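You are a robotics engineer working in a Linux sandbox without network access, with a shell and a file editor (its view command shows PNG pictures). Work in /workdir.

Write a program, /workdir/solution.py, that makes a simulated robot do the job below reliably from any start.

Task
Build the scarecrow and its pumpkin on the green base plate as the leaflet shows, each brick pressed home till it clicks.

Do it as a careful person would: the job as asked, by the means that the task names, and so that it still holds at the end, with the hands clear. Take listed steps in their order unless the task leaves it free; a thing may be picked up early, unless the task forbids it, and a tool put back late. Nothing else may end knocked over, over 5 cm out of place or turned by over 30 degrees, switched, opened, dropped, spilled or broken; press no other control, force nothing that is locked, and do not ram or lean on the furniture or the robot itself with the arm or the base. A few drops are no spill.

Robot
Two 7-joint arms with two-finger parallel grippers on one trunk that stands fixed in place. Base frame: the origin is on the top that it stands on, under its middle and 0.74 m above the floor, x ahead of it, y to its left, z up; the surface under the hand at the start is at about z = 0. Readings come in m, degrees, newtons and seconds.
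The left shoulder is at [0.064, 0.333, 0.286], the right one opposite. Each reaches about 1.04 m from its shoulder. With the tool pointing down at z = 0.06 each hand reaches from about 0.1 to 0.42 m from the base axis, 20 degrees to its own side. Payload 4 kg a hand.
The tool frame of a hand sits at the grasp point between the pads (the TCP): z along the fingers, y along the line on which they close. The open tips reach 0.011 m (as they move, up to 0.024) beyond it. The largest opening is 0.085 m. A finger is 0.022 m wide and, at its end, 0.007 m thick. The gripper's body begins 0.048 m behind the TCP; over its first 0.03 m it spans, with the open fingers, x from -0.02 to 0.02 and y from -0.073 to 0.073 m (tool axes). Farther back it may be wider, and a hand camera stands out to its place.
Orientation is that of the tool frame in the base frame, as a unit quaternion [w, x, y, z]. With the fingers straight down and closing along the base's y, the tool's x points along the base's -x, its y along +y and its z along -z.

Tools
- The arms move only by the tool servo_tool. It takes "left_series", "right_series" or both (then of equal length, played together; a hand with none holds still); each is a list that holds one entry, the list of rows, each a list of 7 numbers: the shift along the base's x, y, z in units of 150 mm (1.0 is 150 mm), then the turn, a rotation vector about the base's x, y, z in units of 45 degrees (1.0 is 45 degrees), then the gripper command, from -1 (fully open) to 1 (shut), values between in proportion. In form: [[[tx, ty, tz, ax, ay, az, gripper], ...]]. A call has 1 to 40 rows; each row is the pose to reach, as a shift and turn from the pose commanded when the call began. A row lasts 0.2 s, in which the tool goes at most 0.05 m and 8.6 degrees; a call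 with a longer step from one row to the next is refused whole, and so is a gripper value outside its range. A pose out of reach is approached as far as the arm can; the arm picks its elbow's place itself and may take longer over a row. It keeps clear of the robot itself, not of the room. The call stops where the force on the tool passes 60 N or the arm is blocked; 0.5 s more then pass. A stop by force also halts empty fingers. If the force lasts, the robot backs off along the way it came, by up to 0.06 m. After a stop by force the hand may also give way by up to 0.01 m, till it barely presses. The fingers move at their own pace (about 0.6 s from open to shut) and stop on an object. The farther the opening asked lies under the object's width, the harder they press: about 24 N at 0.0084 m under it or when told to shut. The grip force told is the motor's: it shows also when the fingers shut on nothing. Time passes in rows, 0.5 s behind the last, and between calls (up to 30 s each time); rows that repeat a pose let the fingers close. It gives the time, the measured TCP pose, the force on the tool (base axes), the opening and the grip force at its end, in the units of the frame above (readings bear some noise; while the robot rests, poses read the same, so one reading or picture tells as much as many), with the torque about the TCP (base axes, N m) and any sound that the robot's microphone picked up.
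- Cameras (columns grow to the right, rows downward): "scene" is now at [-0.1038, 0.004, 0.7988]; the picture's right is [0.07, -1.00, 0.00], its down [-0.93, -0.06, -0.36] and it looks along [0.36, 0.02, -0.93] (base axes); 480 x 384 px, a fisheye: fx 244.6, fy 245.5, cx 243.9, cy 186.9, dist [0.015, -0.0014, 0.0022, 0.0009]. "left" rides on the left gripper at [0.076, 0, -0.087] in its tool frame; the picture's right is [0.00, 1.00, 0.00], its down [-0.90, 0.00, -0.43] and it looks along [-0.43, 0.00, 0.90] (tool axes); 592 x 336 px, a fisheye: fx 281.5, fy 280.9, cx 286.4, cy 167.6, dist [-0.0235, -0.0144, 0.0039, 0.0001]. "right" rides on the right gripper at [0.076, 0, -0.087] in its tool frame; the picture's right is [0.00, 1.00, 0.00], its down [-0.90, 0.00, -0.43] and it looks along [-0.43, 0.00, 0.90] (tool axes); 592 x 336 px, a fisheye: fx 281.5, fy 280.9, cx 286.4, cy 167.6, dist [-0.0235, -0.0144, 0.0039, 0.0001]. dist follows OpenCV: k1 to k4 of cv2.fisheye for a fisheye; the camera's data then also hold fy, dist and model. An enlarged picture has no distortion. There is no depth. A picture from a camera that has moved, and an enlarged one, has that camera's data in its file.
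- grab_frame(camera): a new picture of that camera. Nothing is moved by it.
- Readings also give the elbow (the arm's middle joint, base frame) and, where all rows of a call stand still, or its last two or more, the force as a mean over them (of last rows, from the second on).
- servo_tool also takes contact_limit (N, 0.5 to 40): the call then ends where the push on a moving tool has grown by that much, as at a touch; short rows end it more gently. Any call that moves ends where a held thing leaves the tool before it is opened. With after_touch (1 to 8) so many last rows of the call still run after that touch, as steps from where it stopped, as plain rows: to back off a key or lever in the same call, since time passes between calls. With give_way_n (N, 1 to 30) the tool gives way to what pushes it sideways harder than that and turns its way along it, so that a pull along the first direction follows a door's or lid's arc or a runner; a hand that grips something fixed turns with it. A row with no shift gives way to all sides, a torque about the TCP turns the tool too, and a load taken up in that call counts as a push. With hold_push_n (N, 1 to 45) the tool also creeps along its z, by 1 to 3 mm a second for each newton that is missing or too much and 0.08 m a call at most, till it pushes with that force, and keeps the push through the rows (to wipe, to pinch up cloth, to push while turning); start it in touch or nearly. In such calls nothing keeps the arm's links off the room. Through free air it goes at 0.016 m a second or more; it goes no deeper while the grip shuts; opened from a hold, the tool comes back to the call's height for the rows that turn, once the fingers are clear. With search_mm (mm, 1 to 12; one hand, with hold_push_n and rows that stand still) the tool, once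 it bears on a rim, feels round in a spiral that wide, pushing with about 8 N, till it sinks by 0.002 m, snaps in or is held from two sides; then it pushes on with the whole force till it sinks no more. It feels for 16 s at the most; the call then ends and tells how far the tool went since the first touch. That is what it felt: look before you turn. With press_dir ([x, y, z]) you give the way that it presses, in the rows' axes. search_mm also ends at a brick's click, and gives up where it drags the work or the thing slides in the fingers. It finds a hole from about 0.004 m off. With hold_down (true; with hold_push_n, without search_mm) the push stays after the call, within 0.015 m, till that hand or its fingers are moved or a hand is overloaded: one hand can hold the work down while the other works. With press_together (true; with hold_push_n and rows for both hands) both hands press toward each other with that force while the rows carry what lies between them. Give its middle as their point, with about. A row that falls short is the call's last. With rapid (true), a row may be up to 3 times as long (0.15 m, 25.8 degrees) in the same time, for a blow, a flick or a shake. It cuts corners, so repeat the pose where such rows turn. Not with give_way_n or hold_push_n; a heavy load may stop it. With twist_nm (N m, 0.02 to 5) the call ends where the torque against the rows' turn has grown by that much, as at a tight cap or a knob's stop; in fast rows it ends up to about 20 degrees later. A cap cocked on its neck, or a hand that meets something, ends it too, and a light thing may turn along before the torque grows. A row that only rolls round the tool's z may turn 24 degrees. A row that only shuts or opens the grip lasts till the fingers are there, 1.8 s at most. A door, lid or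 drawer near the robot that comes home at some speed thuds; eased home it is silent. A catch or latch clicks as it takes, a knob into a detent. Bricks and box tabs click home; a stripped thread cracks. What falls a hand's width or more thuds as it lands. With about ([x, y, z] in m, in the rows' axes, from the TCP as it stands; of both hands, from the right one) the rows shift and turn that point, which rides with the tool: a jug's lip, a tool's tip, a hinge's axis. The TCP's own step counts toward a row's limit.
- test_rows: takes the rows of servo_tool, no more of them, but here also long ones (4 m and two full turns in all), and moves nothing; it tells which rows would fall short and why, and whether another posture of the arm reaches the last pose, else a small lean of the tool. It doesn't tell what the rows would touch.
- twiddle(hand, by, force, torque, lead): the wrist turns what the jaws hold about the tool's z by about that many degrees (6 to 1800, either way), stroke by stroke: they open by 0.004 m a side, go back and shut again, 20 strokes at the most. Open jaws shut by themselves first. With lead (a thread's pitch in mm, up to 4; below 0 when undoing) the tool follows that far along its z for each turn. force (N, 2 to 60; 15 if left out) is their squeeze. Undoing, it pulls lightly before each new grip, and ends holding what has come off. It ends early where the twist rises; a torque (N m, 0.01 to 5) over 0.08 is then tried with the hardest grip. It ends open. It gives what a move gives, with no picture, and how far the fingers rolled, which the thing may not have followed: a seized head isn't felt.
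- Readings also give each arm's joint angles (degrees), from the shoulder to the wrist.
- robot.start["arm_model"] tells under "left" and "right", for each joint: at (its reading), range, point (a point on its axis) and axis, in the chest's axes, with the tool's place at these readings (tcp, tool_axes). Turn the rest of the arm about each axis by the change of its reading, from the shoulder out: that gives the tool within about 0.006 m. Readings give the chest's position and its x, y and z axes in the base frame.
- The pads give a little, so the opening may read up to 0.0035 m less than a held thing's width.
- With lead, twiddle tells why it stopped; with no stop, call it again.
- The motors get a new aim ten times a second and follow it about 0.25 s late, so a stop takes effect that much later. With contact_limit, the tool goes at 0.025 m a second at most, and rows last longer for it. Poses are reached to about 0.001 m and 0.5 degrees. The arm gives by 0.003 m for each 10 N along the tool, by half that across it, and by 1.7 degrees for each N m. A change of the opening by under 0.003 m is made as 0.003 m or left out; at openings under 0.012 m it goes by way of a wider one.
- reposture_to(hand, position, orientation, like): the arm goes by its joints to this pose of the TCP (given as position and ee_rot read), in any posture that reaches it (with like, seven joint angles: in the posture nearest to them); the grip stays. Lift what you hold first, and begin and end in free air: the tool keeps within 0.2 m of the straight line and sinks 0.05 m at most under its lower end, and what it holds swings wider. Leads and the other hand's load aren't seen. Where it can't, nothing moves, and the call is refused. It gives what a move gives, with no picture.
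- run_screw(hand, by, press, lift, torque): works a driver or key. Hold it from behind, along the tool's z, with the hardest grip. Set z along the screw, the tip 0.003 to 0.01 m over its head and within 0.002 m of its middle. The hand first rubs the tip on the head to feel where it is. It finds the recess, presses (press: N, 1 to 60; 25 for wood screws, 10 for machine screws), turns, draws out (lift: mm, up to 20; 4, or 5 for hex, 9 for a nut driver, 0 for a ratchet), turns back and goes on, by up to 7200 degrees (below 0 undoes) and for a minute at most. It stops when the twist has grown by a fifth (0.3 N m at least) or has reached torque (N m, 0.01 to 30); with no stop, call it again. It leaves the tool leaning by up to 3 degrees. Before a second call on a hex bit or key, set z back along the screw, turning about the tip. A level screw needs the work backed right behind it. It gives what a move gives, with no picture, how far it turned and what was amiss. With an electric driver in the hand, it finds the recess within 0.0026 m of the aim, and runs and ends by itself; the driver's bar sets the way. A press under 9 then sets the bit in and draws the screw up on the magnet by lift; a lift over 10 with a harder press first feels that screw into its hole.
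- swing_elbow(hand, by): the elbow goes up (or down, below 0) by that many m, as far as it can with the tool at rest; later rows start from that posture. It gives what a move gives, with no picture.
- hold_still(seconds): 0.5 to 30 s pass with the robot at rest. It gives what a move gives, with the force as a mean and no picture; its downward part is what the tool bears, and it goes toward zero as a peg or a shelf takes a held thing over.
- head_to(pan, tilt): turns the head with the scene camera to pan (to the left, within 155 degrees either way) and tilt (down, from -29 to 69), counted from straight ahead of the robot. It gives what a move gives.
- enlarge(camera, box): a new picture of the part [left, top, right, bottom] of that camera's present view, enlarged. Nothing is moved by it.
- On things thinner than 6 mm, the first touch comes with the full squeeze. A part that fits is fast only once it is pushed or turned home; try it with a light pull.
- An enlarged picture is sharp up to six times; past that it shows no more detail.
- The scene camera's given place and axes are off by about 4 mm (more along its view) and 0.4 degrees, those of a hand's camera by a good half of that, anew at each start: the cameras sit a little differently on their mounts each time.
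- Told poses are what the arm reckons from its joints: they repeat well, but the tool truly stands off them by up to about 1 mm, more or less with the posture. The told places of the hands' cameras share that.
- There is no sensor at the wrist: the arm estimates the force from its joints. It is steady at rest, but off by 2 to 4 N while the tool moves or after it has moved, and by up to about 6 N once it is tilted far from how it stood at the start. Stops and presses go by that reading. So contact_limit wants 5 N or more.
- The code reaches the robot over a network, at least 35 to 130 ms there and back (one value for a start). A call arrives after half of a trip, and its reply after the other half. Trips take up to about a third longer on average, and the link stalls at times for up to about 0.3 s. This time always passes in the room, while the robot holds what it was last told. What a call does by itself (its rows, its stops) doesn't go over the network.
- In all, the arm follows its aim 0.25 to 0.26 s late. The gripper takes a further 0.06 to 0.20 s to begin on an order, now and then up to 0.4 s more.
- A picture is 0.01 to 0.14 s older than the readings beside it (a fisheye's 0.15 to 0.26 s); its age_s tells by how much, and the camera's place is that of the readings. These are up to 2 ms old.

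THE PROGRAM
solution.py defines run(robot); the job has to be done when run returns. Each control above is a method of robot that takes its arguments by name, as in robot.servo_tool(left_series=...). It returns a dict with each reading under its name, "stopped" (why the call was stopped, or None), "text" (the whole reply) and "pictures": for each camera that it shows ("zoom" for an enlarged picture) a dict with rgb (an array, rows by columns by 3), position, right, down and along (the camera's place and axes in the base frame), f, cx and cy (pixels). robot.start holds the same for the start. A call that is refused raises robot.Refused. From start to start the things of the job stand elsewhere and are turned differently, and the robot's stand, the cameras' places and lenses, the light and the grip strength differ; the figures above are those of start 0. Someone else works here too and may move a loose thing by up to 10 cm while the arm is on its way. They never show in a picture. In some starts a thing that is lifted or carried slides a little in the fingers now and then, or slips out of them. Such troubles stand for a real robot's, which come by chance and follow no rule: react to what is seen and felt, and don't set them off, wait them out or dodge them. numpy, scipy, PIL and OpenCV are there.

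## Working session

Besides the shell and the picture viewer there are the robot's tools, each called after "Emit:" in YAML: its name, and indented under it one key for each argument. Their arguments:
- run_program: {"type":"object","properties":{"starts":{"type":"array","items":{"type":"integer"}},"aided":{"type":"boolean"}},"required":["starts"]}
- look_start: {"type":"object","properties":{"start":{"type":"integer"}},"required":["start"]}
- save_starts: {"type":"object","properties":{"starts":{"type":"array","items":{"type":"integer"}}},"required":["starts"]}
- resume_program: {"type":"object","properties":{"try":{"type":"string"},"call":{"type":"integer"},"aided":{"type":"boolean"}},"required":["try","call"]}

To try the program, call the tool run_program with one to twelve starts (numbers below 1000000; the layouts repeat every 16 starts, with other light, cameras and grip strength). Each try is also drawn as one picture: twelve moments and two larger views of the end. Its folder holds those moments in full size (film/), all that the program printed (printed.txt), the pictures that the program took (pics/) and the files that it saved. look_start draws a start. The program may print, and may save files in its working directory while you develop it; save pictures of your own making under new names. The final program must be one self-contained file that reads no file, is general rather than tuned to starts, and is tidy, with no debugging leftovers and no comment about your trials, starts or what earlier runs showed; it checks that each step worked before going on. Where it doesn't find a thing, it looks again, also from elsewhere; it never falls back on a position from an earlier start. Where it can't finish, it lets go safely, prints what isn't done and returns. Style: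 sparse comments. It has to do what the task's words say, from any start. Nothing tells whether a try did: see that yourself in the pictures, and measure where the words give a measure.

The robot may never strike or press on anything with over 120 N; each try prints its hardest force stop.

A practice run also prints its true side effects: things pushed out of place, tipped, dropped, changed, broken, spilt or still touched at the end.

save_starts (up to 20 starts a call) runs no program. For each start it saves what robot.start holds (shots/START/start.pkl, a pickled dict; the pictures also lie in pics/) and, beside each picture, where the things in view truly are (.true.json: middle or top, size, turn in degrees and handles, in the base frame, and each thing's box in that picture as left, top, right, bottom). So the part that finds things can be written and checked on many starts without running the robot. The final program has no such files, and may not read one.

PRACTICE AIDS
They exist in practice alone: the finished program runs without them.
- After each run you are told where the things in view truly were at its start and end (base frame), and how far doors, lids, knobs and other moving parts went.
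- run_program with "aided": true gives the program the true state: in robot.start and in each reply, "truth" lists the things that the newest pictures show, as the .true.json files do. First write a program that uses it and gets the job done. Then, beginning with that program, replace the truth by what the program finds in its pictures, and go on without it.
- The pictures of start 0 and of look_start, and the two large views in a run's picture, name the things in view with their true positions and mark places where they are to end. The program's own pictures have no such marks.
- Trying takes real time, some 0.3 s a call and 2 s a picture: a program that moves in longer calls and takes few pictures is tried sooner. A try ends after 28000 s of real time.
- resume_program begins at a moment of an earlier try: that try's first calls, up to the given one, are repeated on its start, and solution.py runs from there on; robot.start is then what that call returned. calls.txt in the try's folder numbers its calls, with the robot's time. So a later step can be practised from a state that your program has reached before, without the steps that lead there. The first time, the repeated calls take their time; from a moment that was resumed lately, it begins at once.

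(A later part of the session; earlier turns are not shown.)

```bash
cd /workdir && cat src/10_base.py src/15_hand.py src/20_vision.py
```

```text
"""Builds the brick scarecrow and its pumpkin on the green base plate."""
import contextlib
import functools
import itertools

import cv2
import numpy as np
from numpy.lib.stride_tricks import sliding_window_view
from scipy.optimize import least_squares
from scipy.spatial.transform import Rotation

PITCH = 0.016
BRICK_HEIGHT = 0.0192
PLATE_HEIGHT = 0.0064
STUD_HEIGHT = 0.0042
STUD_RADIUS = 0.0047
HOLE_RADIUS = 0.00285
PLAY = 0.00028
WALL = 0.0016
BOARD_SIZE = (0.66, 0.21, 0.009)
PLATE_TOP = BOARD_SIZE[2] + PLATE_HEIGHT
BIN_SIZE = (0.23, 0.21, 0.075)
LEAFLET_WIDTH, LEAFLET_HEIGHT, LEAFLET_RUN = 0.42, 0.265, 0.153
X, Y, Z = np.eye(3)


class Trouble(Exception):
    """A step did not work; the caller may try another way."""


class NoWay(Trouble):
    """An arm cannot get somewhere; nothing has moved."""


class Missing(Trouble):
    """A thing is not where it was taken to be."""


class Stuck(Exception):
    """The job cannot be finished."""


# ---------------------------------------------------------------- poses

def unit(v):
    return v / np.maximum(np.linalg.norm(v, axis=-1, keepdims=True), 1e-12)


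def rotation(vector):
    return cv2.Rodrigues(np.asarray(vector, float))[0]


def rotation_vector(matrix):
    return Rotation.from_matrix(matrix[:3, :3]).as_rotvec()


def pose(position=(0, 0, 0), matrix=None):
    result = np.eye(4)
    result[:3, 3] = position
    if matrix is not None:
        result[:3, :3] = matrix
    return result


def shift(x=0.0, y=0.0, z=0.0):
    return pose((x, y, z))


def turn(axis, degrees):
    return pose(matrix=rotation(axis * np.radians(degrees)))


def inverse(frame):
    return pose(-frame[:3, :3].T @ frame[:3, 3], frame[:3, :3].T)


def apply(frame, points):
    return np.asarray(points) @ frame[:3, :3].T + frame[:3, 3]


def difference(a, b):
    """Shift and rotation vector that lead from pose b to pose a."""
    return np.r_[a[:3, 3] - b[:3, 3], rotation_vector(a[:3, :3] @ b[:3, :3].T)]


def moved(frame, step):
    return pose(frame[:3, 3] + step[:3], rotation(step[3:]) @ frame[:3, :3])


def gap(a, b):
    """Distance in m and angle in degrees between two poses."""
    step = difference(a, b)
    return np.linalg.norm(step[:3]), np.degrees(np.linalg.norm(step[3:]))


def apart(a, b):
    """The level distance between two points."""
    return np.linalg.norm((a - b)[..., :2], axis=-1)


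def heading(frame):
    return np.degrees(np.arctan2(frame[1, 0], frame[0, 0]))


def lean(frame):
    return np.degrees(np.arccos(np.clip(frame[2, 2], -1, 1)))


def level(frame, z):
    return shift(frame[0, 3], frame[1, 3], z) @ turn(Z, heading(frame))


def wrap(degrees):
    return (degrees + 180) % 360 - 180


# ---------------------------------------------------------------- shapes

class Solid:
    """A box, or a cylinder along its z, about the origin of a frame."""

    def __init__(self, frame, half, cylinder=False):
        self.frame, self.half, self.cylinder = frame, np.asarray(half, float), cylinder

    def placed(self, frame):
        return Solid(frame @ self.frame, self.half, self.cylinder)

    def grown(self, by):
        return Solid(self.frame, self.half + by, self.cylinder)

    def local(self, points):
        return (points - self.frame[:3, 3]) @ self.frame[:3, :3]

    def distance(self, points):
        p = np.abs(self.local(points))
        if self.cylinder:
            d = np.stack([np.hypot(p[..., 0], p[..., 1]) - self.half[0], p[..., 2] - self.half[2]], -1)
        else:
            d = p - self.half
        return np.linalg.norm(np.maximum(d, 0), axis=-1) + np.minimum(d.max(-1), 0)

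    def hides(self, points, eye):
        p = self.local(points)
        ray = self.local(eye) - p
        ray[np.abs(ray) < 1e-9] = 1e-9
        a, b = (-self.half - p) / ray, (self.half - p) / ray
        enter, leave = np.minimum(a, b).max(1), np.maximum(a, b).min(1)
        if self.cylinder:
            square = (ray[:, :2] ** 2).sum(1)
            nearest = -(p[:, :2] * ray[:, :2]).sum(1) / square
            spread = nearest ** 2 - ((p[:, :2] ** 2).sum(1) - self.half[0] ** 2) / square
            spread = np.sqrt(np.maximum(spread, 0))
            enter, leave = np.maximum(enter, nearest - spread), np.minimum(leave, nearest + spread)
        return (enter < leave) & (leave > 0) & (enter < 1)

    def corners(self):
        if self.cylinder:
            angles = np.radians(np.arange(0, 360, 30))
            signs = [(np.cos(a), np.sin(a), z) for a in angles for z in (-1, 1)]
        else:
            signs = list(itertools.product((-1, 1), repeat=3))
        return apply(self.frame, np.array(signs) * self.half)

    def surface(self, step):
        grids = [np.linspace(-1, 1, int(np.ceil(2 * h / step)) + 1) for h in self.half]
        p = np.stack(np.meshgrid(*grids), -1).reshape(-1, 3)
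        p = p[np.abs(p).max(1) > 0.999]
        if self.cylinder:
            p[:, :2] = unit(p[:, :2]) * np.abs(p[:, :2]).max(1, keepdims=True)
        return apply(self.frame, p * self.half)


def block(xs, ys, zs, cylinder=False):
    spans = np.array([xs, ys, zs], float)
    return Solid(pose(spans.mean(1)), np.abs(spans[:, 1] - spans[:, 0]) / 2, cylinder)


def rod(a, b, radius):
    a, b = np.array(a, float), np.array(b, float)
    along = unit(b - a)
    side = unit(np.cross(along, np.eye(3)[np.abs(along).argmin()]))
    frame = pose((a + b) / 2, np.c_[side, np.cross(along, side), along])
    return Solid(frame, (radius, radius, np.linalg.norm(b - a) / 2), cylinder=True)


def disc(point, radius):
    """Points round a point on the table."""
    return circle(np.array(point, float), radius, 12, EDGE)[:, :3]


def hidden(points, eye, solids):
    result = np.zeros(len(points), bool)
    for solid in solids:
        result |= solid.hides(points, eye)
    return result


EDGE, HOLE, STUD, FLANK, INSIDE = range(5)


def line(a, b, step, sort=EDGE):
    """Samples of an edge: rows of point, direction and sort."""
    a, b = np.array(a, float), np.array(b, float)
    count = max(2, int(round(np.linalg.norm(b - a) / step)))
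    points = a + (b - a) * ((np.arange(count) + 0.5) / count)[:, None]
    return np.c_[points, np.tile(unit(b - a), (count, 1)), np.full(count, sort)]


def polygon(corners, step, sort=EDGE):
    return np.vstack([line(a, b, step, sort) for a, b in zip(corners, np.roll(corners, -1, 0))])


def circle(centre, radius, count, sort):
    angles = (np.arange(count) + 0.5) * 2 * np.pi / count
    c, s, zero = np.cos(angles), np.sin(angles), np.zeros(count)
    return np.c_[centre + radius * np.c_[c, s, zero], -s, c, zero, np.full(count, sort)]


def rectangle(a, b, z):
    return np.array([(a, b, z), (-a, b, z), (-a, -b, z), (a, -b, z)])


class Shape:
    """Edges that show in pictures, and the solids that can hide them."""

    def __init__(self, edges, solids):
        self.edges, self.solids = edges, solids

    def seen_from(self, eye):
        edges = self.edges
        keep = ~hidden(edges[:, :3], eye, [s.grown(-0.00015) for s in self.solids])
        flank = edges[:, 6] == FLANK
        if flank.any():
            points = edges[flank, :3]
            keep[flank] = np.abs((unit(points * [1, 1, 0]) * unit((eye - points) * [1, 1, 0])).sum(1)) < 0.09
        return edges[keep]

    def placed(self, frame):
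        edges = self.edges[self.edges[:, 6] != FLANK]
        edges = np.c_[apply(frame, edges[:, :3]), edges[:, 3:6] @ frame[:3, :3].T, edges[:, 6]]
        return Shape(edges, [s.placed(frame) for s in self.solids])


class Kind:
    """A sort of brick. Its frame lies in the middle of its top face, x along its length."""

    def __init__(self, name, colour, length, width=2, height=BRICK_HEIGHT, cylinder=False):
        self.name, self.colour, self.height, self.cylinder = name, colour, height, cylinder
        self.a, self.b = length * PITCH / 2 - PLAY, width * PITCH / 2 - PLAY
        self.turns = (0, 90, 180, 270) if length == width else (0, 180)
        self.body = block((-self.a, self.a), (-self.b, self.b), (-height, 0), cylinder)
        self.hull = block((-self.a, self.a), (-self.b, self.b), (-height, STUD_HEIGHT), cylinder)
        self.studs = np.array([((i - (length - 1) / 2) * PITCH, (j - (width - 1) / 2) * PITCH, STUD_HEIGHT)
                               for i in range(length) for j in range(width)])
        self.radius = np.hypot(self.a, self.b)
        self.skin = self.hull.surface(0.008)
        rims = [circle(s, HOLE_RADIUS, 14, HOLE) for s in self.studs]
        rims += [circle(s, STUD_RADIUS, 14, STUD) for s in self.studs]
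        self.shape = Shape(np.vstack([self.outline(0.0015)] + rims), [self.body])
        self.fallen = [(turn(X, 180), self.turns[1]), (turn(X, 90), 360)]
        if length != width or cylinder:
            self.fallen.append((turn(X, 90) @ turn(Z, 45 if cylinder else 90), 360))
        self.sketch = Shape(self.outline(0.003 + self.a / 25), [self.body])

    def outline(self, step):
        a, b, h = self.a, self.b, self.height
        if self.cylinder:
            count = int(2 * np.pi * a / step)
            parts = [circle(Z * z, a, count, EDGE) for z in (0, -h)]
            parts += [line(p, p - Z * h, step, FLANK) for p in circle(Z * 0, a, 36, EDGE)[:, :3]]
        else:
            parts = [polygon(rectangle(a, b, z), step) for z in (0, -h)]
            parts += [line(p, p - Z * h, step) for p in rectangle(a, b, 0)]
        return np.vstack(parts)

    def nearest_twin(self, frame, wanted):
        """The pose of the same brick, by its symmetry, that is closest to the wanted one."""
        return min((frame @ turn(Z, t) for t in self.turns), key=lambda f: gap(f, wanted)[1])


BASE = Kind("green base plate", "green", 8, 6, PLATE_HEIGHT)
FOOT = Kind("brown 2x3 brick", "brown", 3)
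LEG = Kind("blue 2x2 brick", "blue", 2)
HIPS = Kind("blue 2x6 brick", "blue", 6)
CHEST = Kind("red 2x4 brick", "red", 4)
ARMS = Kind("red 2x8 brick", "red", 8)
HAND = Kind("yellow 2x2 brick", "yellow", 2)
ROUND = Kind("orange round brick", "orange", 2, cylinder=True)
BRIM = Kind("black 2x4 plate", "black", 4, height=PLATE_HEIGHT)
HAT = Kind("black 2x2 brick", "black", 2)
KINDS = (BASE, FOOT, LEG, HIPS, CHEST, ARMS, HAND, ROUND, BRIM, HAT)


# ---------------------------------------------------------------- the hand

FULL_OPENING = 0.085
WRIST_DEPTH = 0.3095
DOWN = turn(Y, 180)
CAMERA_MOUNT = pose((0.0757, 0, -0.087), np.array([Y, (-0.9026, 0, -0.4305), (-0.4305, 0, 0.9026)]).T)
HAND_BODY = [block((-0.0375, 0.0375), (-0.0375, 0.0375), (-0.142, -0.07), cylinder=True),
             block((-0.047, 0.047), (-0.047, 0.047), (-0.35, -0.142), cylinder=True),
             block((-0.056, -0.03), (-0.019, 0.019), (-0.135, -0.073)),
             block((0.03, 0.097), (-0.03, 0.03), (-0.135, -0.075)),
             block((0.03, 0.085), (-0.05, 0.05), (-0.18, -0.115))]


def tip_reach(opening):
    """How far the finger tips stand beyond the TCP."""
    return np.sqrt(0.0575 ** 2 - (0.037 - (FULL_OPENING - opening) / 2) ** 2) - 0.033


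def finger_solids(opening):
    y, tip = opening / 2, tip_reach(opening)
    solids = []
    for s in (-1, 1):
        solids += [block((-0.011, 0.011), (s * y, s * (y + 0.0075)), (tip - 0.038, tip)),
                   block((-0.014, 0.014), (s * y, s * (y + 0.025)), (tip - 0.046, tip - 0.034)),
                   block((-0.02, 0.02), (s * y, s * (y + 0.036)), (-0.048, tip - 0.044))]
    return solids + [block((-0.02, 0.02), (-0.073, 0.073), (-0.095, -0.048))]


@functools.lru_cache(maxsize=64)
def hand_skin(opening):
    """Points on the hand's surface, in the tool frame."""
    solids = finger_solids(opening) + HAND_BODY
    return np.vstack([s.surface(np.clip(0.5 * np.sort(s.half)[1], 0.005, 0.024)) for s in solids])


def clearance(points, solids, enough=0.03):
    """The least distance from the points to the solids, looked into only up to what is enough."""
    least = enough
    low, high = points.min(0), points.max(0)
    for solid in solids:
        middle, extent = solid.frame[:3, 3], np.abs(solid.frame[:3, :3]) @ solid.half + least
        if least > 0 and (low < middle + extent).all() and (high > middle - extent).all():
            near = points[(np.abs(points - middle) < extent).all(1)]
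            if len(near):
                least = min(least, solid.distance(near).min())
    return least


def swept(frames, points):
    return np.vstack([apply(frame, points) for frame in frames])


def hand_room(tool, opening, solids):
    """The room round the finger tips; the rest of the hand counts as a little thicker than it is."""
    skin = hand_skin(opening)
    tips = skin[:, 2] > tip_reach(opening) - 0.03
    return min(clearance(apply(tool, skin[tips]), solids), clearance(apply(tool, skin[~tips]), solids) - 0.007)


# ---------------------------------------------------------------- pictures

class View:
    """A distortion-free picture with the pose of its camera."""

    def __init__(self, rgb, frame, f, cx, cy):
        self.rgb, self.frame, self.f, self.centre = rgb, frame, f, np.array([cx, cy])
        self.eye = frame[:3, 3]
        self.smooth = cv2.GaussianBlur(rgb.astype(np.float32), (0, 0), 0.8)
        self.screens, self.white = [], None
        self.blank = np.zeros(rgb.shape[:2], bool)

    def project(self, points):
        p = (points - self.eye) @ self.frame[:3, :3]
        return self.f * p[..., :2] / np.maximum(p[..., 2:], 1e-3) + self.centre

    def rays(self, pixels):
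        flat = (np.asarray(pixels, float) - self.centre) / self.f
        return np.concatenate([flat, np.ones_like(flat[..., :1])], -1) @ self.frame[:3, :3].T

    def on_plane(self, pixels, z):
        rays = self.rays(pixels)
        return self.eye + rays * (z - self.eye[2]) / np.minimum(rays[..., 2:], -1e-3)

    def contains(self, pixels, margin=2):
        return ((pixels > margin) & (pixels < np.array(self.rgb.shape[1::-1]) - 1 - margin)).all(-1)

    def shows(self, points):
        return self.contains(self.project(points)) & ~hidden(points, self.eye, self.screens)

    def grain(self, point):
        """Metres per pixel at a point."""
        return (point - self.eye) @ self.frame[:3, 2] / self.f

    def sample(self, image, pixels):
        pixels = pixels.astype(np.float32)
        return cv2.remap(image, pixels[..., 0], pixels[..., 1], cv2.INTER_LINEAR, borderMode=cv2.BORDER_REPLICATE)

    def patch(self, point, grain, half):
        """The view turned toward a point and resampled to a given grain."""
        along = unit(point - self.eye)
        right = unit(np.cross(self.frame[:3, 1], along))
        frame = pose(self.eye, np.c_[right, np.cross(along, right), along])
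        f = np.linalg.norm(point - self.eye) / grain
        grid = (np.mgrid[-half:half + 1, -half:half + 1][::-1].transpose(1, 2, 0)) / f
        points = self.eye + np.dstack([grid, np.ones(grid.shape[:2])]) @ frame[:3, :3].T
        source = self.rgb.astype(np.float32)
        if grain > 1.3 * self.grain(point):
            source = cv2.GaussianBlur(source, (0, 0), 0.4 * grain / self.grain(point))
        pixels = self.project(points)
        result = View(self.sample(source, pixels), frame, f, half, half)
        result.blank = ~self.contains(pixels, 0)
        result.screens, result.white = self.screens, self.white
        return result

    def covered(self):
        """The pixels that show nothing, or only a screen."""
        mask = self.blank.astype(np.uint8)
        for solid in self.screens:
            corners = solid.corners()
            if ((corners - self.eye) @ self.frame[:3, 2]).min() > 0.01:
                cv2.fillConvexPoly(mask, cv2.convexHull(np.round(self.project(corners)).astype(np.int32)), 1)
        return mask > 0

    def colours(self, points):
        return self.sample(self.smooth, self.project(points)[None])[0]


def camera_frame(picture):
    u, _, vt = np.linalg.svd(np.array([picture["right"], picture["down"], picture["along"]]).T)
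    return pose(picture["position"], u @ vt)


def edge_offsets(view, frame, edges, reach):
    """For each edge sample: pixel, normal, offset to the best edge nearby, and that edge's clearness."""
    points = apply(frame, edges[:, :3])
    pixels = view.project(points)
    along = view.project(points + edges[:, 3:6] @ frame[:3, :3].T * 1e-4) - pixels
    along = unit(along)
    normal = np.c_[along[:, 1], -along[:, 0]]
    steps = np.arange(-int(reach) - 3, int(reach) + 4)
    grid = pixels[:, None] + steps[:, None] * normal[:, None]
    strips = [view.sample(view.smooth, grid + side * along[:, None]) for side in (-1.2, 0, 1.2)]
    profile = sum(strips) / 3
    slope = (profile[:, 2:] - profile[:, :-2]) / 2
    across = np.linalg.norm(slope, axis=2)
    lengthwise = np.linalg.norm(strips[2] - strips[0], axis=2)[:, 1:-1] / 2.4
    clear = np.maximum(across - 1.2 * lengthwise, 0) / (np.linalg.norm(profile[:, 1:-1], axis=2) + 25)
    clear = clear ** 2 / (clear ** 2 + 0.014 ** 2)
    holes = edges[:, 6] == HOLE
    clear[holes] *= slope[holes].sum(2) < 0
    peak = (across[:, 1:-1] >= across[:, :-2]) & (across[:, 1:-1] > across[:, 2:])
    merit = peak * clear[:, 1:-1] * np.exp(-0.5 * (steps[2:-2] / (0.7 * reach)) ** 2)
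    rows, best = np.arange(len(edges)), merit.argmax(1) + 1
    before, at, after = (across[rows, best + k] for k in (-1, 0, 1))
    offset = steps[1:-1][best] + 0.5 * (before - after) / np.minimum(before - 2 * at + after, -1e-6)
    return pixels, normal, offset, clear[rows, best] * peak[rows, best - 1]


class Fit:
    """A shape's pose, brought onto the edges of a picture; outline and detail tell how well, from 0 to 1."""

    def __init__(self, view, shape, guess, slack, reach=0.002):
        self.view, self.shape, self.frame = view, shape, guess
        self.outline = self.detail = self.shown = 0.0
        grain = view.grain(guess[:3, 3])
        self.tight = max(0.7, 0.00015 / grain)
        stiffness = np.diag(1 / np.r_[slack[:3], np.radians(slack[3:])] ** 2)
        reach = max(reach / grain, 2.5)
        for span in np.r_[np.geomspace(reach, 2.5 * self.tight, 5), 2.5 * self.tight]:
            edges = self.visible_edges()
            if len(edges) < 20:
                return
            pixels, normal, offset, clear = edge_offsets(view, self.frame, edges, span)
            targets = pixels + normal * offset[:, None]
            weight = clear * np.where(edges[:, 6] == STUD, 0.3, 1.0)
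            for scale in (0.6 * span, 0.35 * span, 0.25 * span):
                points = apply(self.frame, edges[:, :3])
                error = ((targets - view.project(points)) * normal).sum(1)
                depth = (points - view.eye) @ view.frame[:3, 2]
                slant = -((pixels - view.centre) * normal).sum(1)
                pull = np.c_[view.f * normal, slant] / depth[:, None] @ view.frame[:3, :3].T
                jacobian = np.c_[pull, np.cross(points - self.frame[:3, 3], pull)]
                w = weight / (1 + (error / scale) ** 2) ** 2 / (3 * scale) ** 2
                self.information = jacobian.T @ (jacobian * w[:, None])
                force = jacobian.T @ (w * error) + stiffness @ difference(guess, self.frame)
                self.frame = moved(self.frame, np.linalg.solve(self.information + stiffness, force))
        self.measure()

    def visible_edges(self):
        edges = self.shape.seen_from(apply(inverse(self.frame), self.view.eye))
        shown = self.view.shows(apply(self.frame, edges[:, :3]))
        self.shown = shown.mean()
        return edges[shown]

    def measure(self):
        edges = self.visible_edges()
        if len(edges) >= 20:
            _, _, offset, clear = edge_offsets(self.view, self.frame, edges, 2.5 * self.tight)
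            hit = clear * np.exp(-0.5 * (offset / (1.3 * self.tight)) ** 2)
            outer, inner = np.isin(edges[:, 6], (EDGE, FLANK)), np.isin(edges[:, 6], (HOLE, INSIDE))
            self.outline = hit[outer].sum() / max(outer.sum(), 8)
            self.detail = hit[inner].mean() if inner.sum() > 10 else 0.8 * self.outline

    @property
    def agreement(self):
        return (self.outline + self.detail + min(self.outline, self.detail)) / 3
```

```bash
cd /workdir && cat src/25_finding.py src/27_things.py src/40_world.py
```

```text
# ---------------------------------------------------------------- finding bricks

# Bounds of log(red / green), log(green / blue) and log(brightness), against the grey of the board.
COLOURS = {
    "green": ((-3.0, -0.9), (0.3, 1.8), (-1.8, 0.3)),
    "brown": ((0.38, 0.8), (0.4, 1.5), (-1.9, -0.5)),
    "blue": ((-2.5, -0.3), (-1.6, -0.5), (-1.6, 0.4)),
    "red": ((1.05, 2.8), (-0.2, 1.1), (-1.3, 0.4)),
    "yellow": ((0.15, 0.47), (1.4, 3.2), (-0.7, 0.6)),
    "orange": ((0.55, 1.0), (1.15, 2.6), (-0.8, 0.6)),
    "black": ((-0.3, 0.35), (-0.4, 0.7), (-4.0, -1.3)),
}
COLOUR_BLUR = np.array([0.07, 0.18, 0.18])
SEARCH_GRAIN = 0.001
DIRECTIONS = 8


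def likeness(rgb, white, colour):
    logs = np.log((rgb + 8) / (white + 8))
    tint = np.stack([logs[..., 0] - logs[..., 1], logs[..., 1] - logs[..., 2],
                     np.log((rgb.max(-1) + 8) / (white.mean() + 8))], -1)
    low, high = np.array(COLOURS[colour]).T
    return np.exp(-0.5 * (((tint - np.clip(tint, low, high)) / COLOUR_BLUR) ** 2).sum(-1)).astype(np.float32)


def ring(pixels, outward, count=28):
    """Points spread along the outline of some pixels, moved outward."""
    hull = cv2.convexHull(pixels.astype(np.float32))[:, 0]
    sides = np.roll(hull, -1, 0) - hull
    ends = np.cumsum(np.linalg.norm(sides, axis=1))
    along = (np.arange(count) + 0.5) / count * ends[-1]
    k = np.searchsorted(ends, along)
    way = unit(sides[k])
    return hull[k] + sides[k] - way * (ends[k] - along)[:, None] + outward * np.c_[way[:, 1], -way[:, 0]]


class Matcher:
    """Scores the poses of one kind of brick in a picture, at all shifts within a radius."""

    def __init__(self, view, kind, centre, radius):
        self.kind, self.reach = kind, int(radius / SEARCH_GRAIN)
        self.view = view.patch(centre, SEARCH_GRAIN, self.reach + int(1.25 * kind.radius / SEARCH_GRAIN) + 24)
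        rgb = self.view.smooth
        bright = np.linalg.norm(rgb, axis=2)
        down, right = np.gradient(rgb, axis=(0, 1))
        maps = []
        for angle in np.arange(DIRECTIONS) * np.pi / DIRECTIONS:
            c, s = np.cos(angle), np.sin(angle)
            excess = np.linalg.norm(c * down - s * right, axis=2) - 1.2 * np.linalg.norm(c * right + s * down, axis=2)
            excess = np.maximum(excess, 0) / (bright + 25)
            maps.append(cv2.GaussianBlur(excess / (excess + 0.05), (0, 0), 0.8))
        wide = cv2.GaussianBlur(bright, (0, 0), 3.5)
        maps.append(np.clip(4 * (wide - cv2.GaussianBlur(bright, (0, 0), 1.0)) / (wide + 25), -0.5, 1))
        maps.append(likeness(rgb, view.white, kind.colour))
        maps = np.array(maps, np.float32)
        maps[:, cv2.dilate(self.view.covered().astype(np.uint8), None) > 0] = np.r_[[0.15] * DIRECTIONS, 0, 0.4][:, None]
        self.windows = sliding_window_view(maps, (2 * self.reach + 1,) * 2, axis=(1, 2))

    def match(self, frame):
        """The best score of an attitude, and its pose at that shift."""
        view, kind = self.view, self.kind
        eye = apply(inverse(frame), view.eye)
        edges = kind.sketch.seen_from(eye)
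        pixels = view.project(apply(frame, edges[:, :3]))
        along = view.project(apply(frame, edges[:, :3] + 0.001 * edges[:, 3:6])) - pixels
        direction = np.round(np.arctan2(along[:, 1], along[:, 0]) / np.pi * DIRECTIONS) % DIRECTIONS
        parts = [(pixels, direction, 1.0),
                 (ring(view.project(apply(frame, kind.body.corners())), -2.5), DIRECTIONS + 1, 0.5),
                 (ring(view.project(apply(frame, kind.hull.corners())), 2.5), DIRECTIONS + 1, -0.5)]
        if eye[2] > 0.3 * np.linalg.norm(eye):
            parts.append((view.project(apply(frame, kind.studs)), DIRECTIONS, 0.25))
        score = 0
        for pixels, channel, weight in parts:
            column, row = np.clip(np.round(pixels - self.reach), 0, self.windows.shape[1] - 1).astype(int).T
            score = score + weight * self.windows[np.asarray(channel, int), row, column].mean(0)
        row, column = np.unravel_index(score.argmax(), score.shape)
        pixel = view.project(frame[:3, 3]) + [column - self.reach, row - self.reach]
        return score[row, column], pose(view.on_plane(pixel, frame[2, 3]), frame[:3, :3])


def merit_of(kind, fit):
    """From 0 to 1: how well the edges, the studs and the colour of a fitted brick bear it out."""
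    view, grain = fit.view, fit.view.grain(fit.frame[:3, 3])
    hues = []
    for solid, outward in ((kind.body, -0.0025), (kind.hull, 0.003)):
        pixels = ring(view.project(apply(fit.frame, solid.corners())), outward / grain, 48)
        points = view.eye + view.rays(pixels) * grain * view.f
        points = points[view.shows(points)]
        hues.append(likeness(view.colours(points), view.white, kind.colour).mean() if len(points) > 4 else 0.3)
    merit = 0.45 * fit.outline + 0.2 * fit.detail + 0.35 * (hues[0] - hues[1])
    return merit * min(1.0, 0.5 + 0.6 * fit.shown)


class Brick:
    """A loose brick, and how sure the sight of it was."""

    def __init__(self, kind, frame, merit=1.0):
        self.kind, self.frame, self.merit, self.pressed = kind, frame, merit, False

    @property
    def middle(self):
        return apply(self.frame, self.kind.body.frame[:3, 3])

    @property
    def solid(self):
        return self.kind.hull.placed(self.frame)


def resting(kind, attitude, point, floor):
    """The pose of a brick with its middle over a point and its lowest corner at the floor's height."""
    frame = pose(point, attitude[:3, :3]) @ inverse(kind.body.frame)
    return shift(z=floor - apply(frame, kind.hull.corners())[:, 2].min()) @ frame


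def best_turns(matcher, attitude, period, point, floor):
    """The two best turns about the vertical of a brick in some attitude: score, yaw and pose."""
    kind = matcher.kind
    yaws = np.arange(0, period, yaw_step(kind))
    first = [matcher.match(resting(kind, turn(Z, yaw) @ attitude, point, floor(point))) for yaw in yaws]
    scores = np.array([score for score, _ in first])
    peaks = np.flatnonzero((scores >= np.roll(scores, 1)) & (scores >= np.roll(scores, -1)) & (scores > 0.25))
    for k in peaks[np.argsort(-scores[peaks])][:2]:
        middle = apply(first[k][1], kind.body.frame[:3, 3])
        score, frame = matcher.match(resting(kind, turn(Z, yaws[k]) @ attitude, middle, floor(middle)))
        yield score, yaws[k], frame


def yaw_step(kind):
    return np.clip(np.degrees(0.002 / kind.radius), 3, 8)


def locate(view, kind, point, radius, floor, fallen=False):
    """The best match for an upright or fallen brick near a point; floor(point) is the height it lies at."""
    matcher = Matcher(view, kind, point, radius)
    steepest = min(30.0, np.degrees(0.6 * BOARD_SIZE[2] / kind.b))
    slopes, guesses = (0.5, 1.1), []
    if fallen:
        slopes = (1.7, 2.3)
        for attitude, period in kind.fallen:
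            guesses += [(score, frame) for score, _, frame in best_turns(matcher, attitude, period, point, floor)]
    for score, yaw, frame in best_turns(matcher, np.eye(4), kind.turns[1], point, floor):
        middle = apply(frame, kind.body.frame[:3, 3])
        lowest = min(map(floor, disc(middle, kind.radius)))
        guesses += [] if fallen else [(score, frame)]
        for way, slope, more in itertools.product(range(0, 360, 45), slopes, (-1, 0, 1)):
            attitude = turn(turn(Z, yaw + way)[:3, 0], slope * steepest) @ turn(Z, yaw + more * yaw_step(kind))
            score, frame = matcher.match(resting(kind, attitude, middle, lowest))
            guesses.append((score - 0.01, frame))
    guesses.sort(key=lambda guess: -guess[0])
    found = [refine(view, kind, frame) for score, frame in guesses[:5 if fallen else 3] if score > 0.25]
    return max(found, key=lambda brick: brick.merit, default=None)


def refine(view, kind, frame, reach=0.002):
    fit = Fit(view, kind.shape, frame, (0.005, 0.005, 0.005, 8, 8, 8), reach)
    fit = Fit(view, kind.shape, fit.frame, (0.004, 0.004, 0.003, 5, 5, 5), 0.001)
    return Brick(kind, fit.frame, merit_of(kind, fit))


def coloured_spots(view, colour):
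    """Points on the table that stand out from their surroundings in a colour."""
    middle = view.on_plane(np.array(view.rgb.shape[1::-1]) / 2, 0.015)
    scale = min(1.0, view.grain(middle) / 0.002)
    small = cv2.resize(view.smooth, None, fx=scale, fy=scale, interpolation=cv2.INTER_AREA)
    free = cv2.resize((~view.covered()).astype(np.float32), small.shape[1::-1], interpolation=cv2.INTER_AREA)
    like = likeness(small, view.white, colour) * free
    size = 0.001 * scale / view.grain(middle)
    inner = cv2.GaussianBlur(like, (0, 0), 7 * size)
    strength = inner - (0 if colour == "green" else cv2.GaussianBlur(like, (0, 0), 40 * size))
    peaks = (strength > 0.3) & (strength == cv2.dilate(strength, np.ones((int(24 * size) | 1,) * 2)))
    pixels = np.argwhere(peaks)[np.argsort(-strength[peaks]), ::-1]
    return view.on_plane((pixels + 0.5) / scale - 0.5, 0.018)


def bricks_in(view, floor, wanted, beyond_doubt):
    """All bricks that a picture shows, at the points for which wanted(point) holds."""
    found = []
    for colour in dict.fromkeys(kind.colour for kind in KINDS[1:]):
        for point in coloured_spots(view, colour):
            if not wanted(point) or any(b.kind.colour == colour and b.solid.distance(point) < 0.008 for b in found):
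                continue
            seen = []
            for fallen in (False, True):
                if all(brick.merit < beyond_doubt for brick in seen):
                    more = [locate(view, kind, point, kind.radius, floor, fallen) for kind in KINDS if kind.colour == colour]
                    for brick in filter(None, more):
                        brick.merit -= 0.05 * fallen
                        if brick.merit > 0.4 and brick.solid.distance(point) < 0.01:
                            seen.append(brick)
            if seen:
                found.append(max(seen, key=lambda brick: brick.merit))
    return found


# ---------------------------------------------------------------- finding the board, the leaflet and the bin

def border(length, width, grow, z=0.0):
    """Points along the four sides of a rectangle, without its corners, each moved outward."""
    t = np.linspace(-0.42, 0.42, 8)[:, None]
    sides = [t * length * X + s * (width / 2 + grow) * Y for s in (-1, 1)]
    sides += [t * width * Y + s * (length / 2 + grow) * X for s in (-1, 1)]
    return np.vstack(sides) + z * Z


SHEET = shift(z=LEAFLET_HEIGHT / 2) @ turn(X, np.degrees(np.arctan2(LEAFLET_HEIGHT, LEAFLET_RUN)))
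SHEET_LENGTH = np.hypot(LEAFLET_HEIGHT, LEAFLET_RUN)


# Probes: points that look pale, and for each two more of which at least one looks warm.

def board_probes(d):
    return np.array([border(*BOARD_SIZE[:2], grow, BOARD_SIZE[2]) for grow in (-d, d, d)])


def leaflet_probes(d):
    return apply(SHEET, [border(LEAFLET_WIDTH, SHEET_LENGTH, grow) for grow in (-d, d, d)])


def bin_probes(d):
    length, width, height = BIN_SIZE
    wall, contents = border(length, width, -0.006, 0.75 * height), border(length / 3, width / 3, 0, height / 2)
    return np.array([np.vstack([wall, wall])] + [np.vstack([border(length, width, d, z), contents]) for z in (height, 0)])


def paleness(view, grey):
    """1 where a picture is about as pale as a given grey, -1 where it is as warm as wood, else 0."""
    warmth = np.log((view.smooth[..., 0] + 8) / (view.smooth[..., 2] + 8) * (grey[2] + 8) / (grey[0] + 8))
    result = np.interp(warmth, (-0.25, -0.1, 0.24, 0.42), (0, 1, 1, -1)) * ~view.covered()
    return np.pad(result[1:-1, 1:-1], 1).astype(np.float32)


def find_pale(view, pale, probes, period, allowed):
    """The pose of a pale thing on the wooden table, and a score up to 1."""
    matrix = view.frame[:3, :3].astype(np.float32)

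    def ranked(places, yaws, d):
        points = probes(d)
        offsets = (places - view.eye).astype(np.float32) @ matrix
        results = []
        for yaw in yaws:
            p = offsets[:, None] + apply(turn(Z, yaw), points.reshape(-1, 3)).astype(np.float32) @ matrix
            values = view.sample(pale, view.f * p[..., :2] / p[..., 2:] + view.centre).reshape(-1, *points.shape[:2])
            scores = (values[:, 0] - np.minimum(values[:, 1], values[:, 2])).mean(1) / 2
            results.append(np.c_[scores, places[:, :2], np.full(len(places), yaw)])
        results = np.vstack(results)
        return results[np.argsort(-results[:, 0])]

    def refined(guess):
        for step, d in ((0.005, 0.008), (0.0015, 0.004)):
            around = np.mgrid[-5:6, -5:6, 0:1].reshape(3, -1).T * step
            guess = ranked(around + [*guess[1:3], 0], guess[3] + np.arange(-5, 6) * step * 200, d)[0]
        return guess

    places = np.mgrid[0.1:1.1:0.02, -0.95:0.95:0.02, 0:1].reshape(3, -1).T
    guesses, found = ranked(places[allowed(places)], np.arange(0, period, 5), 0.018), []
    for _ in range(5):
        found.append(refined(guesses[0]))
        guesses = guesses[(apart(guesses[:, 1:], guesses[0, 1:]) > 0.04) | (np.abs(wrap(guesses[:, 3] - guesses[0, 3])) > 20)]
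    score, x, y, yaw = max(found, key=lambda guess: guess[0])
    return shift(x, y) @ turn(Z, yaw), score


# ---------------------------------------------------------------- the table and what is on it

class Step:
    """A brick of the leaflet: its middle in studs from the plate's middle, and the height it stands at."""

    def __init__(self, name, kind, across, back, height, angle=0):
        self.name, self.kind = name, kind
        self.seat = shift(across * PITCH, back * PITCH, height + kind.height) @ turn(Z, angle)


STEPS = [
    Step("left boot", FOOT, -2, 0.5, 0, 90),
    Step("right boot", FOOT, 2, 0.5, 0, 90),
    Step("left leg", LEG, -2, 1, BRICK_HEIGHT),
    Step("right leg", LEG, 2, 1, BRICK_HEIGHT),
    Step("hips", HIPS, 0, 1, 2 * BRICK_HEIGHT),
    Step("chest", CHEST, 0, 1, 3 * BRICK_HEIGHT),
    Step("arms", ARMS, 0, 1, 4 * BRICK_HEIGHT),
    Step("left hand", HAND, -3, 1, 5 * BRICK_HEIGHT),
    Step("right hand", HAND, 3, 1, 5 * BRICK_HEIGHT),
    Step("head", ROUND, 0, 1, 5 * BRICK_HEIGHT),
    Step("brim", BRIM, 0, 1, 6 * BRICK_HEIGHT),
    Step("hat", HAT, 0, 1, 6 * BRICK_HEIGHT + PLATE_HEIGHT),
    Step("pumpkin", ROUND, 0, -2, 0),
]

TABLE = block((-2, 2), (-2, 2), (-1, 0))
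BOARD, TUB = (Solid(shift(z=size[2] / 2), np.array(size) / 2) for size in (BOARD_SIZE, BIN_SIZE))
BIN = [TUB, TUB.grown([-0.035, -0.035, 0.025])]
LEAFLET = [Solid(SHEET @ shift(z=-0.03), (LEAFLET_WIDTH / 2, SHEET_LENGTH / 2, 0.03)),
           block((-LEAFLET_WIDTH / 2, LEAFLET_WIDTH / 2), (0.03, 0.12), (0, LEAFLET_HEIGHT / 2))]
MAST = [rod((0, 0, 0), (0, 0, 0.06), 0.052), block((-0.12, 0.072), (-0.027, 0.027), (0.055, 0.115)),
        rod((0, 0, 0.1), (-0.125, 0, 0.66), 0.022)]


class World:
    def __init__(self, shoulders):
        self.plate = self.board = self.leaflet = self.bin = None
        self.built, self.loose = [], []
        self.trunk = list(MAST)
        for shoulder in shoulders:
            self.trunk += [rod(shoulder * [1, 1, 0], shoulder, 0.05), rod(shoulder - 0.06 * Z, shoulder + 0.05 * Z, 0.072)]

    def structure(self):
        """The plate with the bricks that are on it, in the plate's frame."""
        parts = [BASE.shape] + [step.kind.shape.placed(step.seat) for step in self.built]
        return Shape(np.vstack([part.edges for part in parts]), [s for part in parts for s in part.solids])

    def tower(self):
        return [step.kind.hull.placed(self.plate @ step.seat) for step in self.built]

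    def top(self):
        return self.plate[2, 3] + STUD_HEIGHT + max([0] + [step.seat[2, 3] for step in self.built])

    def furniture(self):
        solids = [] if self.leaflet is None else [s.placed(self.leaflet) for s in LEAFLET]
        return solids + ([] if self.bin is None else [s.placed(self.bin) for s in BIN])

    def ground(self):
        return [TABLE] + ([] if self.board is None else [BOARD.grown([0.003, 0.003, 0]).placed(self.board)])

    def things(self, but=None):
        solids = self.trunk + [s.grown(0.004) for s in self.furniture()]
        if self.plate is not None:
            solids += [BASE.hull.placed(self.plate)] + self.tower()
        return solids + [brick.solid for brick in self.loose if brick is not but]

    def solids(self, but=None):
        return self.ground() + self.things(but)

    def off_board(self, point):
        """How far a point is beyond the board's edge; below zero on the board."""
        if self.board is None:
            return np.inf
        return (np.abs(apply(inverse(self.board), point))[..., :2] - BOARD.half[:2]).max(-1)

    def off_plate(self, point):
        if self.plate is None:
            return np.inf
        return (np.abs(apply(inverse(self.plate), point))[..., :2] - BASE.body.half[:2]).max(-1)

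    def plate_is_level(self):
        return self.off_board(apply(self.plate, BASE.body.corners())).max() < 0.03

    def floor(self, point):
        """The height at which a loose brick lies at a point."""
        if self.off_plate(point) < 0:
            return self.plate[2, 3] + STUD_HEIGHT
        return BOARD_SIZE[2] if self.off_board(point) < 0 else 0.0

    def of_kind(self, kind):
        return [brick for brick in self.loose if brick.kind is kind]

    def strays(self):
        """The loose bricks that lie on the plate or on what is built."""
        return [brick for brick in self.loose if self.off_plate(apply(brick.frame, brick.kind.skin)).min() < -0.004]

    def forget(self, brick):
        self.loose = [other for other in self.loose if other is not brick]

    def free_spots(self, brick):
        """Places on the board with the most room round them."""
        grid = np.mgrid[-0.28:0.29:0.035, -0.06:0.07:0.03, BOARD_SIZE[2]:1].reshape(3, -1).T
        points = apply(self.board, grid)
        room = np.min([solid.distance(points + 0.01 * Z) for solid in self.things(brick)], 0)
        room = np.minimum(room, 0.03 - self.off_board(points)) - brick.kind.radius
        return [(point, min(space, 0.05)) for point, space in zip(points, room) if space > 0.02]

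    def nudge(self, offset):
        """Shifts all that the head camera placed."""
        for name in ("board", "leaflet", "bin"):
            if getattr(self, name) is not None:
                setattr(self, name, pose(offset) @ getattr(self, name))
        for brick in self.loose:
            brick.frame = pose(offset) @ brick.frame
```

```bash
cd /workdir && cat src/30_motion.py
```

```text
# ---------------------------------------------------------------- the arms

SAFE_HEIGHT = 0.35
ROW_SHIFT, ROW_TURN = 0.04, 7.5
LASTING_LAG = 0.6  # the share of the hand's lag that outlasts a short move
SIDE_STIFFNESS = 2000  # N/m
OUTWARD_GIVE = 0.85  # how far a loaded hand gives outward for its way up, per metre of reach


def straight(a, b, step=ROW_SHIFT):
    """Poses from a (left out) to b, a row apart."""
    distance, angle = gap(b, a)
    count = int(np.ceil(max(distance / step, angle / ROW_TURN, 1e-3)))
    return [moved(a, difference(b, a) * k / count) for k in range(1, count + 1)]


def split_turn(a, b):
    """The turn from a to b as a tilt (rotation vector) and a following spin about the vertical (degrees)."""
    x, y, z, w = Rotation.from_matrix(b[:3, :3] @ a[:3, :3].T).as_quat()
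    spin = wrap(np.degrees(2 * np.arctan2(z, w)))
    return rotation_vector(turn(Z, -spin)[:3, :3] @ b[:3, :3] @ a[:3, :3].T), spin


class Chain:
    """An arm's kinematics, to foresee where its joints go."""

    def __init__(self, model, chest):
        self.rest = np.radians(model["at"])
        self.points = apply(chest, model["point"])
        self.axes = unit(np.array(model["axis"]) @ chest[:3, :3].T)
        self.tool = chest @ pose(model["tcp"], np.array(model["tool_axes"]).T)
        self.low, self.high = np.radians(np.array(model["range"]) + [3, -3]).T
        self.low[3] = np.radians(16)
        self.shoulder = np.r_[self.points[0, :2], self.points[1, 2]]

    def forward(self, joints):
        matrix, origin = np.eye(3), np.zeros(3)
        points, axes = [], []
        for point, axis, angle in zip(self.points, self.axes, joints - self.rest):
            points.append(matrix @ point + origin)
            axes.append(matrix @ axis)
            matrix = matrix @ rotation(axis * angle)
            origin = points[-1] - matrix @ point
        return pose(origin, matrix) @ self.tool, np.array(points), np.array(axes)

    def solve(self, joints, target, rounds=3):
        for _ in range(rounds):
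            tool, points, axes = self.forward(joints)
            error = difference(target, tool)
            jacobian = np.c_[np.cross(axes, tool[:3, 3] - points), axes].T
            joints = joints + jacobian.T @ np.linalg.solve(jacobian @ jacobian.T + 1e-5 * np.eye(6), error)
        return joints, points, np.abs(error).max()

    def track(self, joints, path):
        """The joints at the end of a path and points along the forearm on the way; None if out of range."""
        low, high = np.minimum(self.low, joints - 0.02), np.maximum(self.high, joints + 0.02)
        forearm = []
        for target in path:
            before = joints
            joints, points, error = self.solve(joints, target)
            if error > 0.004 or (joints < low).any() or (joints > high).any() or np.abs(joints - before).max() > 0.6:
                return None
            forearm.append(np.linspace(points[3], points[5], 6))
        return joints, np.vstack(forearm)

    def polar(self, point):
        x, y = point[:2] - self.shoulder[:2]
        return np.hypot(x, y), np.degrees(np.arctan2(y, x))

    def at(self, radius, azimuth, z):
        return np.r_[self.shoulder[:2] + radius * turn(Z, azimuth)[:2, 0], z]

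    def toward(self, azimuth):
        return pose(self.at(0.5, azimuth, SAFE_HEIGHT)) @ turn(Z, azimuth - 180) @ DOWN

    def stretch(self, tool):
        return np.linalg.norm(apply(tool, -WRIST_DEPTH * Z) - self.shoulder)

    def raised(self, tool, z, straighten=False):
        """The pose lifted to a height, and drawn in if the arm would be too short there."""
        result = shift(z=z - tool[2, 3]) @ tool
        if straighten:
            back = np.r_[0, 0, 0, split_turn(tool, DOWN)[0]] * np.clip((z - tool[2, 3]) / 0.22, 0, 1)
            result = moved(result @ shift(z=-0.6 * WRIST_DEPTH), back) @ shift(z=0.6 * WRIST_DEPTH)
            result[2, 3] = z
        inward = unit((self.shoulder - apply(tool, -WRIST_DEPTH * Z)) * [1, 1, 0])
        limit = max(0.7, self.stretch(tool))
        for _ in range(60):
            if self.stretch(result) <= limit:
                break
            result = pose(0.005 * inward) @ result
        return result

    def perch(self, tool):
        """An upright pose high above a tool pose, and the plain elbow-up posture for it."""
        radius, azimuth = self.polar(apply(tool, -0.5 * WRIST_DEPTH * Z))
        roll = np.clip(wrap(split_turn(DOWN, tool)[1] - azimuth + 180), -165, 165)
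        target = pose(self.at(np.clip(radius, 0.36, 0.55), azimuth, SAFE_HEIGHT)) @ turn(Z, azimuth + roll - 180) @ DOWN
        joints = np.radians([azimuth * np.sign(self.axes[0, 2]), 20, 0, 70, 0, 90, 0])
        upright, _, axes = self.forward(joints)
        joints[6] = np.radians(split_turn(upright, target)[1]) * np.sign(axes[6, 2])
        return target, self.solve(joints, target, 8)[0]

    def crossings(self, a, b):
        """Ways from a to b: in a line or round the shoulder, spinning the short or the long way."""
        tilt, short = split_turn(a, b)
        (radius_a, azimuth_a), (radius_b, azimuth_b) = self.polar(a[:3, 3]), self.polar(b[:3, 3])
        for spin, round_about in itertools.product((short, short - np.copysign(360, short)), (False, True)):
            length = np.linalg.norm(b[:3, 3] - a[:3, 3])
            if round_about:
                length += max(radius_a, radius_b) * np.radians(abs(azimuth_b - azimuth_a)) * 0.4
            angle = np.hypot(spin, np.degrees(np.linalg.norm(tilt)))
            count = int(np.ceil(max(length / ROW_SHIFT, angle / ROW_TURN, 1e-3)))
            path = []
            for t in np.arange(1, count + 1) / count:
                position = a[:3, 3] + t * (b[:3, 3] - a[:3, 3])
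                if round_about:
                    position = self.at(radius_a + t * (radius_b - radius_a),
                                       azimuth_a + t * (azimuth_b - azimuth_a), position[2])
                path.append(pose(position, rotation(Z * np.radians(spin) * t) @ rotation(tilt * t) @ a[:3, :3]))
            yield path

    def routes(self, joints, a, b, skin, solids):
        """Free and reachable paths from a to b (up, across, down), lowest first, each with its last joints."""
        lowest = max(a[2, 3], b[2, 3])
        room_a, room_b = (min(0.012, clearance(apply(end, skin), solids)) - 0.002 for end in (a, b))
        heights = np.arange(lowest, max(lowest, SAFE_HEIGHT) + 0.03, 0.05)
        for straighten, z in itertools.product((False, True), heights):
            over_a, over_b = self.raised(a, z, straighten), self.raised(b, z, straighten)
            up, down = straight(a, over_a), straight(over_b, b)
            if clearance(swept(up, skin), solids) < room_a or clearance(swept(down, skin), solids) < room_b:
                continue
            near = gap(over_a, over_b)[0] < 0.03 and gap(over_a, over_b)[1] < 10
            for across in self.crossings(over_a, over_b):
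                if clearance(swept(across, skin), solids) < (min(room_a, room_b) if near else 0.015):
                    continue
                path = up + across + across[-1:] + down
                result = self.track(joints, path)
                if result and clearance(result[1], solids, 0.06) >= 0.055:
                    yield path, result[0]


class Lens:
    """A camera that takes enlarged, distortion-free pictures."""

    def __init__(self, robot, name):
        self.robot, self.name = robot, name
        self.data = robot.start["pictures"][name]
        self.correction, self.white = np.eye(4), None

    def picture(self, frame, points):
        """A view that takes in the points, and the camera's pose as the robot tells it."""
        data = self.data
        p = apply(inverse(frame), points)
        angle = np.minimum(np.arctan2(np.hypot(p[:, 0], p[:, 1]), p[:, 2]), 1.3)
        bent = angle * (1 + sum(k * angle ** (2 * n + 2) for n, k in enumerate(data["dist"])))
        pixels = unit(p[:, :2]) * bent[:, None] * data["f"] + [data["cx"], data["cy"]]
        size = np.array(data["rgb"].shape[1::-1])
        half = np.minimum(max(np.ptp(pixels, axis=0).max() / 2, 30), np.minimum(size / 2 - 1, 0.68 * size.min()))
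        middle = np.clip((pixels.min(0) + pixels.max(0)) / 2, half, size - 1 - half)
        box = [int(v) for v in (*(middle - half), *(middle + half))]
        zoom = self.robot.enlarge(camera=self.name, box=box)["pictures"]["zoom"]
        told = camera_frame(zoom)
        view = View(np.asarray(zoom["rgb"]), told @ self.correction, zoom["f"], zoom["cx"], zoom["cy"])
        view.white = self.white
        return view, told


class Arm:
    def __init__(self, robot, name):
        self.robot, self.name, self.reply = robot, name, robot.start
        chest = pose(robot.start["chest position"], np.array(robot.start["chest axes"]).T)
        self.chain = Chain(robot.start["arm_model"][name], chest)
        self.lens = Lens(robot, name)
        self.aim, self.opening = self.tool, FULL_OPENING
        self.parked = self.calibrated = False
        self.clicks = self.pops = 0
        self.idle_force = self.force

    def reading(self, what):
        return self.reply[f"{self.name}_{what}"]

    @property
    def tool(self):
        w, x, y, z = self.reading("ee_rot")
        return pose(self.reading("position"), Rotation.from_quat([x, y, z, w]).as_matrix())

    @property
    def joints(self):
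        return np.radians(self.reading("joint angles"))

    @property
    def width(self):
        return self.reading("width")

    @property
    def force(self):
        return np.array(self.reading("wrist_force"))

    def series(self, path):
        grip = float(np.clip(1 - 2 * self.opening / FULL_OPENING, -1, 1))
        steps = [difference(target, self.aim) / np.repeat([0.15, np.pi / 4], 3) for target in path]
        return {f"{self.name}_series": [[[*map(float, step), grip] for step in steps]]}

    def first_part(self, path):
        turned = [gap(target, self.aim)[1] > 165 for target in path[:40]]
        return turned.index(True) if any(turned) else len(turned)

    def can_follow(self, path):
        return "fall short" not in self.robot.test_rows(**self.series(path[:self.first_part(path)]))["text"]

    def follow(self, path, **options):
        """Plays a path, one pose a row. Returns why it stopped early, or None."""
        self.parked = False
        while path:
            count = self.first_part(path)
            self.reply = self.robot.servo_tool(**self.series(path[:count]), **options)
            self.aim, path = path[count - 1], path[count:]
            self.clicks += self.reply.get("heard", "").count("click")
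            self.pops += self.reply.get("heard", "").count("pop")
            note_reply(self, options)  #D
            stopped = self.reply["stopped"] or ("out of reach" if "out of reach" in self.reply["text"] else None)
            if stopped:
                self.aim = self.tool
                return stopped
        return None

    def go(self, path):
        stopped = self.follow(path)
        if stopped:
            raise Trouble(f"the {self.name} arm stopped: {stopped}")

    def settle(self, target):
        """Goes to a pose nearby, making up for the lag that the joints' friction leaves."""
        path = straight(self.aim, moved(target, LASTING_LAG * difference(self.aim, self.tool)), 0.01)
        self.go(path + path[-1:])
        self.idle_force = self.force

    def dab(self, target, height):
        """Goes to a height over a pose nearby and comes down on it gently."""
        over = shift(z=height) @ moved(target, LASTING_LAG * difference(self.aim, self.tool) * [1, 1, 0, 0, 0, 1])
        up = straight(self.aim, shift(z=over[2, 3] - self.aim[2, 3]) @ self.aim, 0.006)
        down = straight(over, shift(z=-height) @ over, 0.002)
        self.go(up + up[-1:] + straight(up[-1], over, 0.004) + down + down[-1:])

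    def press(self, most, lowest, clicks=1):
        """Presses straight down, step by step, till it has clicked, a force is reached or the hand slips."""
        start, before = self.tool[:3, 3], self.clicks
        give = Z + OUTWARD_GIVE * (start - self.chain.shoulder) * [1, 1, 0]
        curve = []  #D
        for _ in range(40):
            force, point = self.force - self.idle_force, self.tool[:3, 3]
            curve.append((point, force))  #D
            if self.clicks >= before + clicks or force[2] > most or point[2] < lowest or apart(point, start) > 0.004:
                break
            step = -0.002 * Z if force[2] < 2 else force * [1, 1, 0] / SIDE_STIFFNESS - 0.002 * give
            self.go([pose(step) @ self.aim] * 2)
        note_curve(curve, self.clicks - before)  #D

    def unload(self):
        self.go(straight(self.aim, self.tool, 0.006))

    def back_off(self, height):
        """Takes the load off a pressing hand and lifts it straight up."""
        free = self.tool
        self.go(straight(self.aim, free, 0.006) + straight(free, shift(z=height) @ free, 0.015))

    def grip(self, opening):
        self.opening = opening
        self.follow([self.aim])

    def reposture(self, target, joints):
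        x, y, z, w = Rotation.from_matrix(target[:3, :3]).as_quat()
        self.parked = False
        self.reply = self.robot.reposture_to(hand=self.name, position=target[:3, 3].tolist(),
                                             orientation=[float(v) for v in (w, x, y, z)],
                                             like=np.degrees(joints).tolist())
        self.aim = self.tool
        if gap(self.tool, target)[0] > 0.01:
            raise Trouble(f"the {self.name} arm did not get to its new posture")

    def body(self):
        """Rough solids for the links and the hand."""
        _, points, _ = self.chain.forward(self.joints)
        links = [rod(points[a], points[b], radius) for a, b, radius in ((1, 3, 0.055), (3, 5, 0.05))]
        return links + [solid.placed(self.tool) for solid in HAND_BODY + finger_solids(self.width)]

    def look(self, points):
        view, told = self.lens.picture(self.tool @ CAMERA_MOUNT, points)
        view.tool = told @ inverse(CAMERA_MOUNT)
        view.screens = [s.placed(view.tool).grown(0.001) for s in finger_solids(self.width)]
        return view
```

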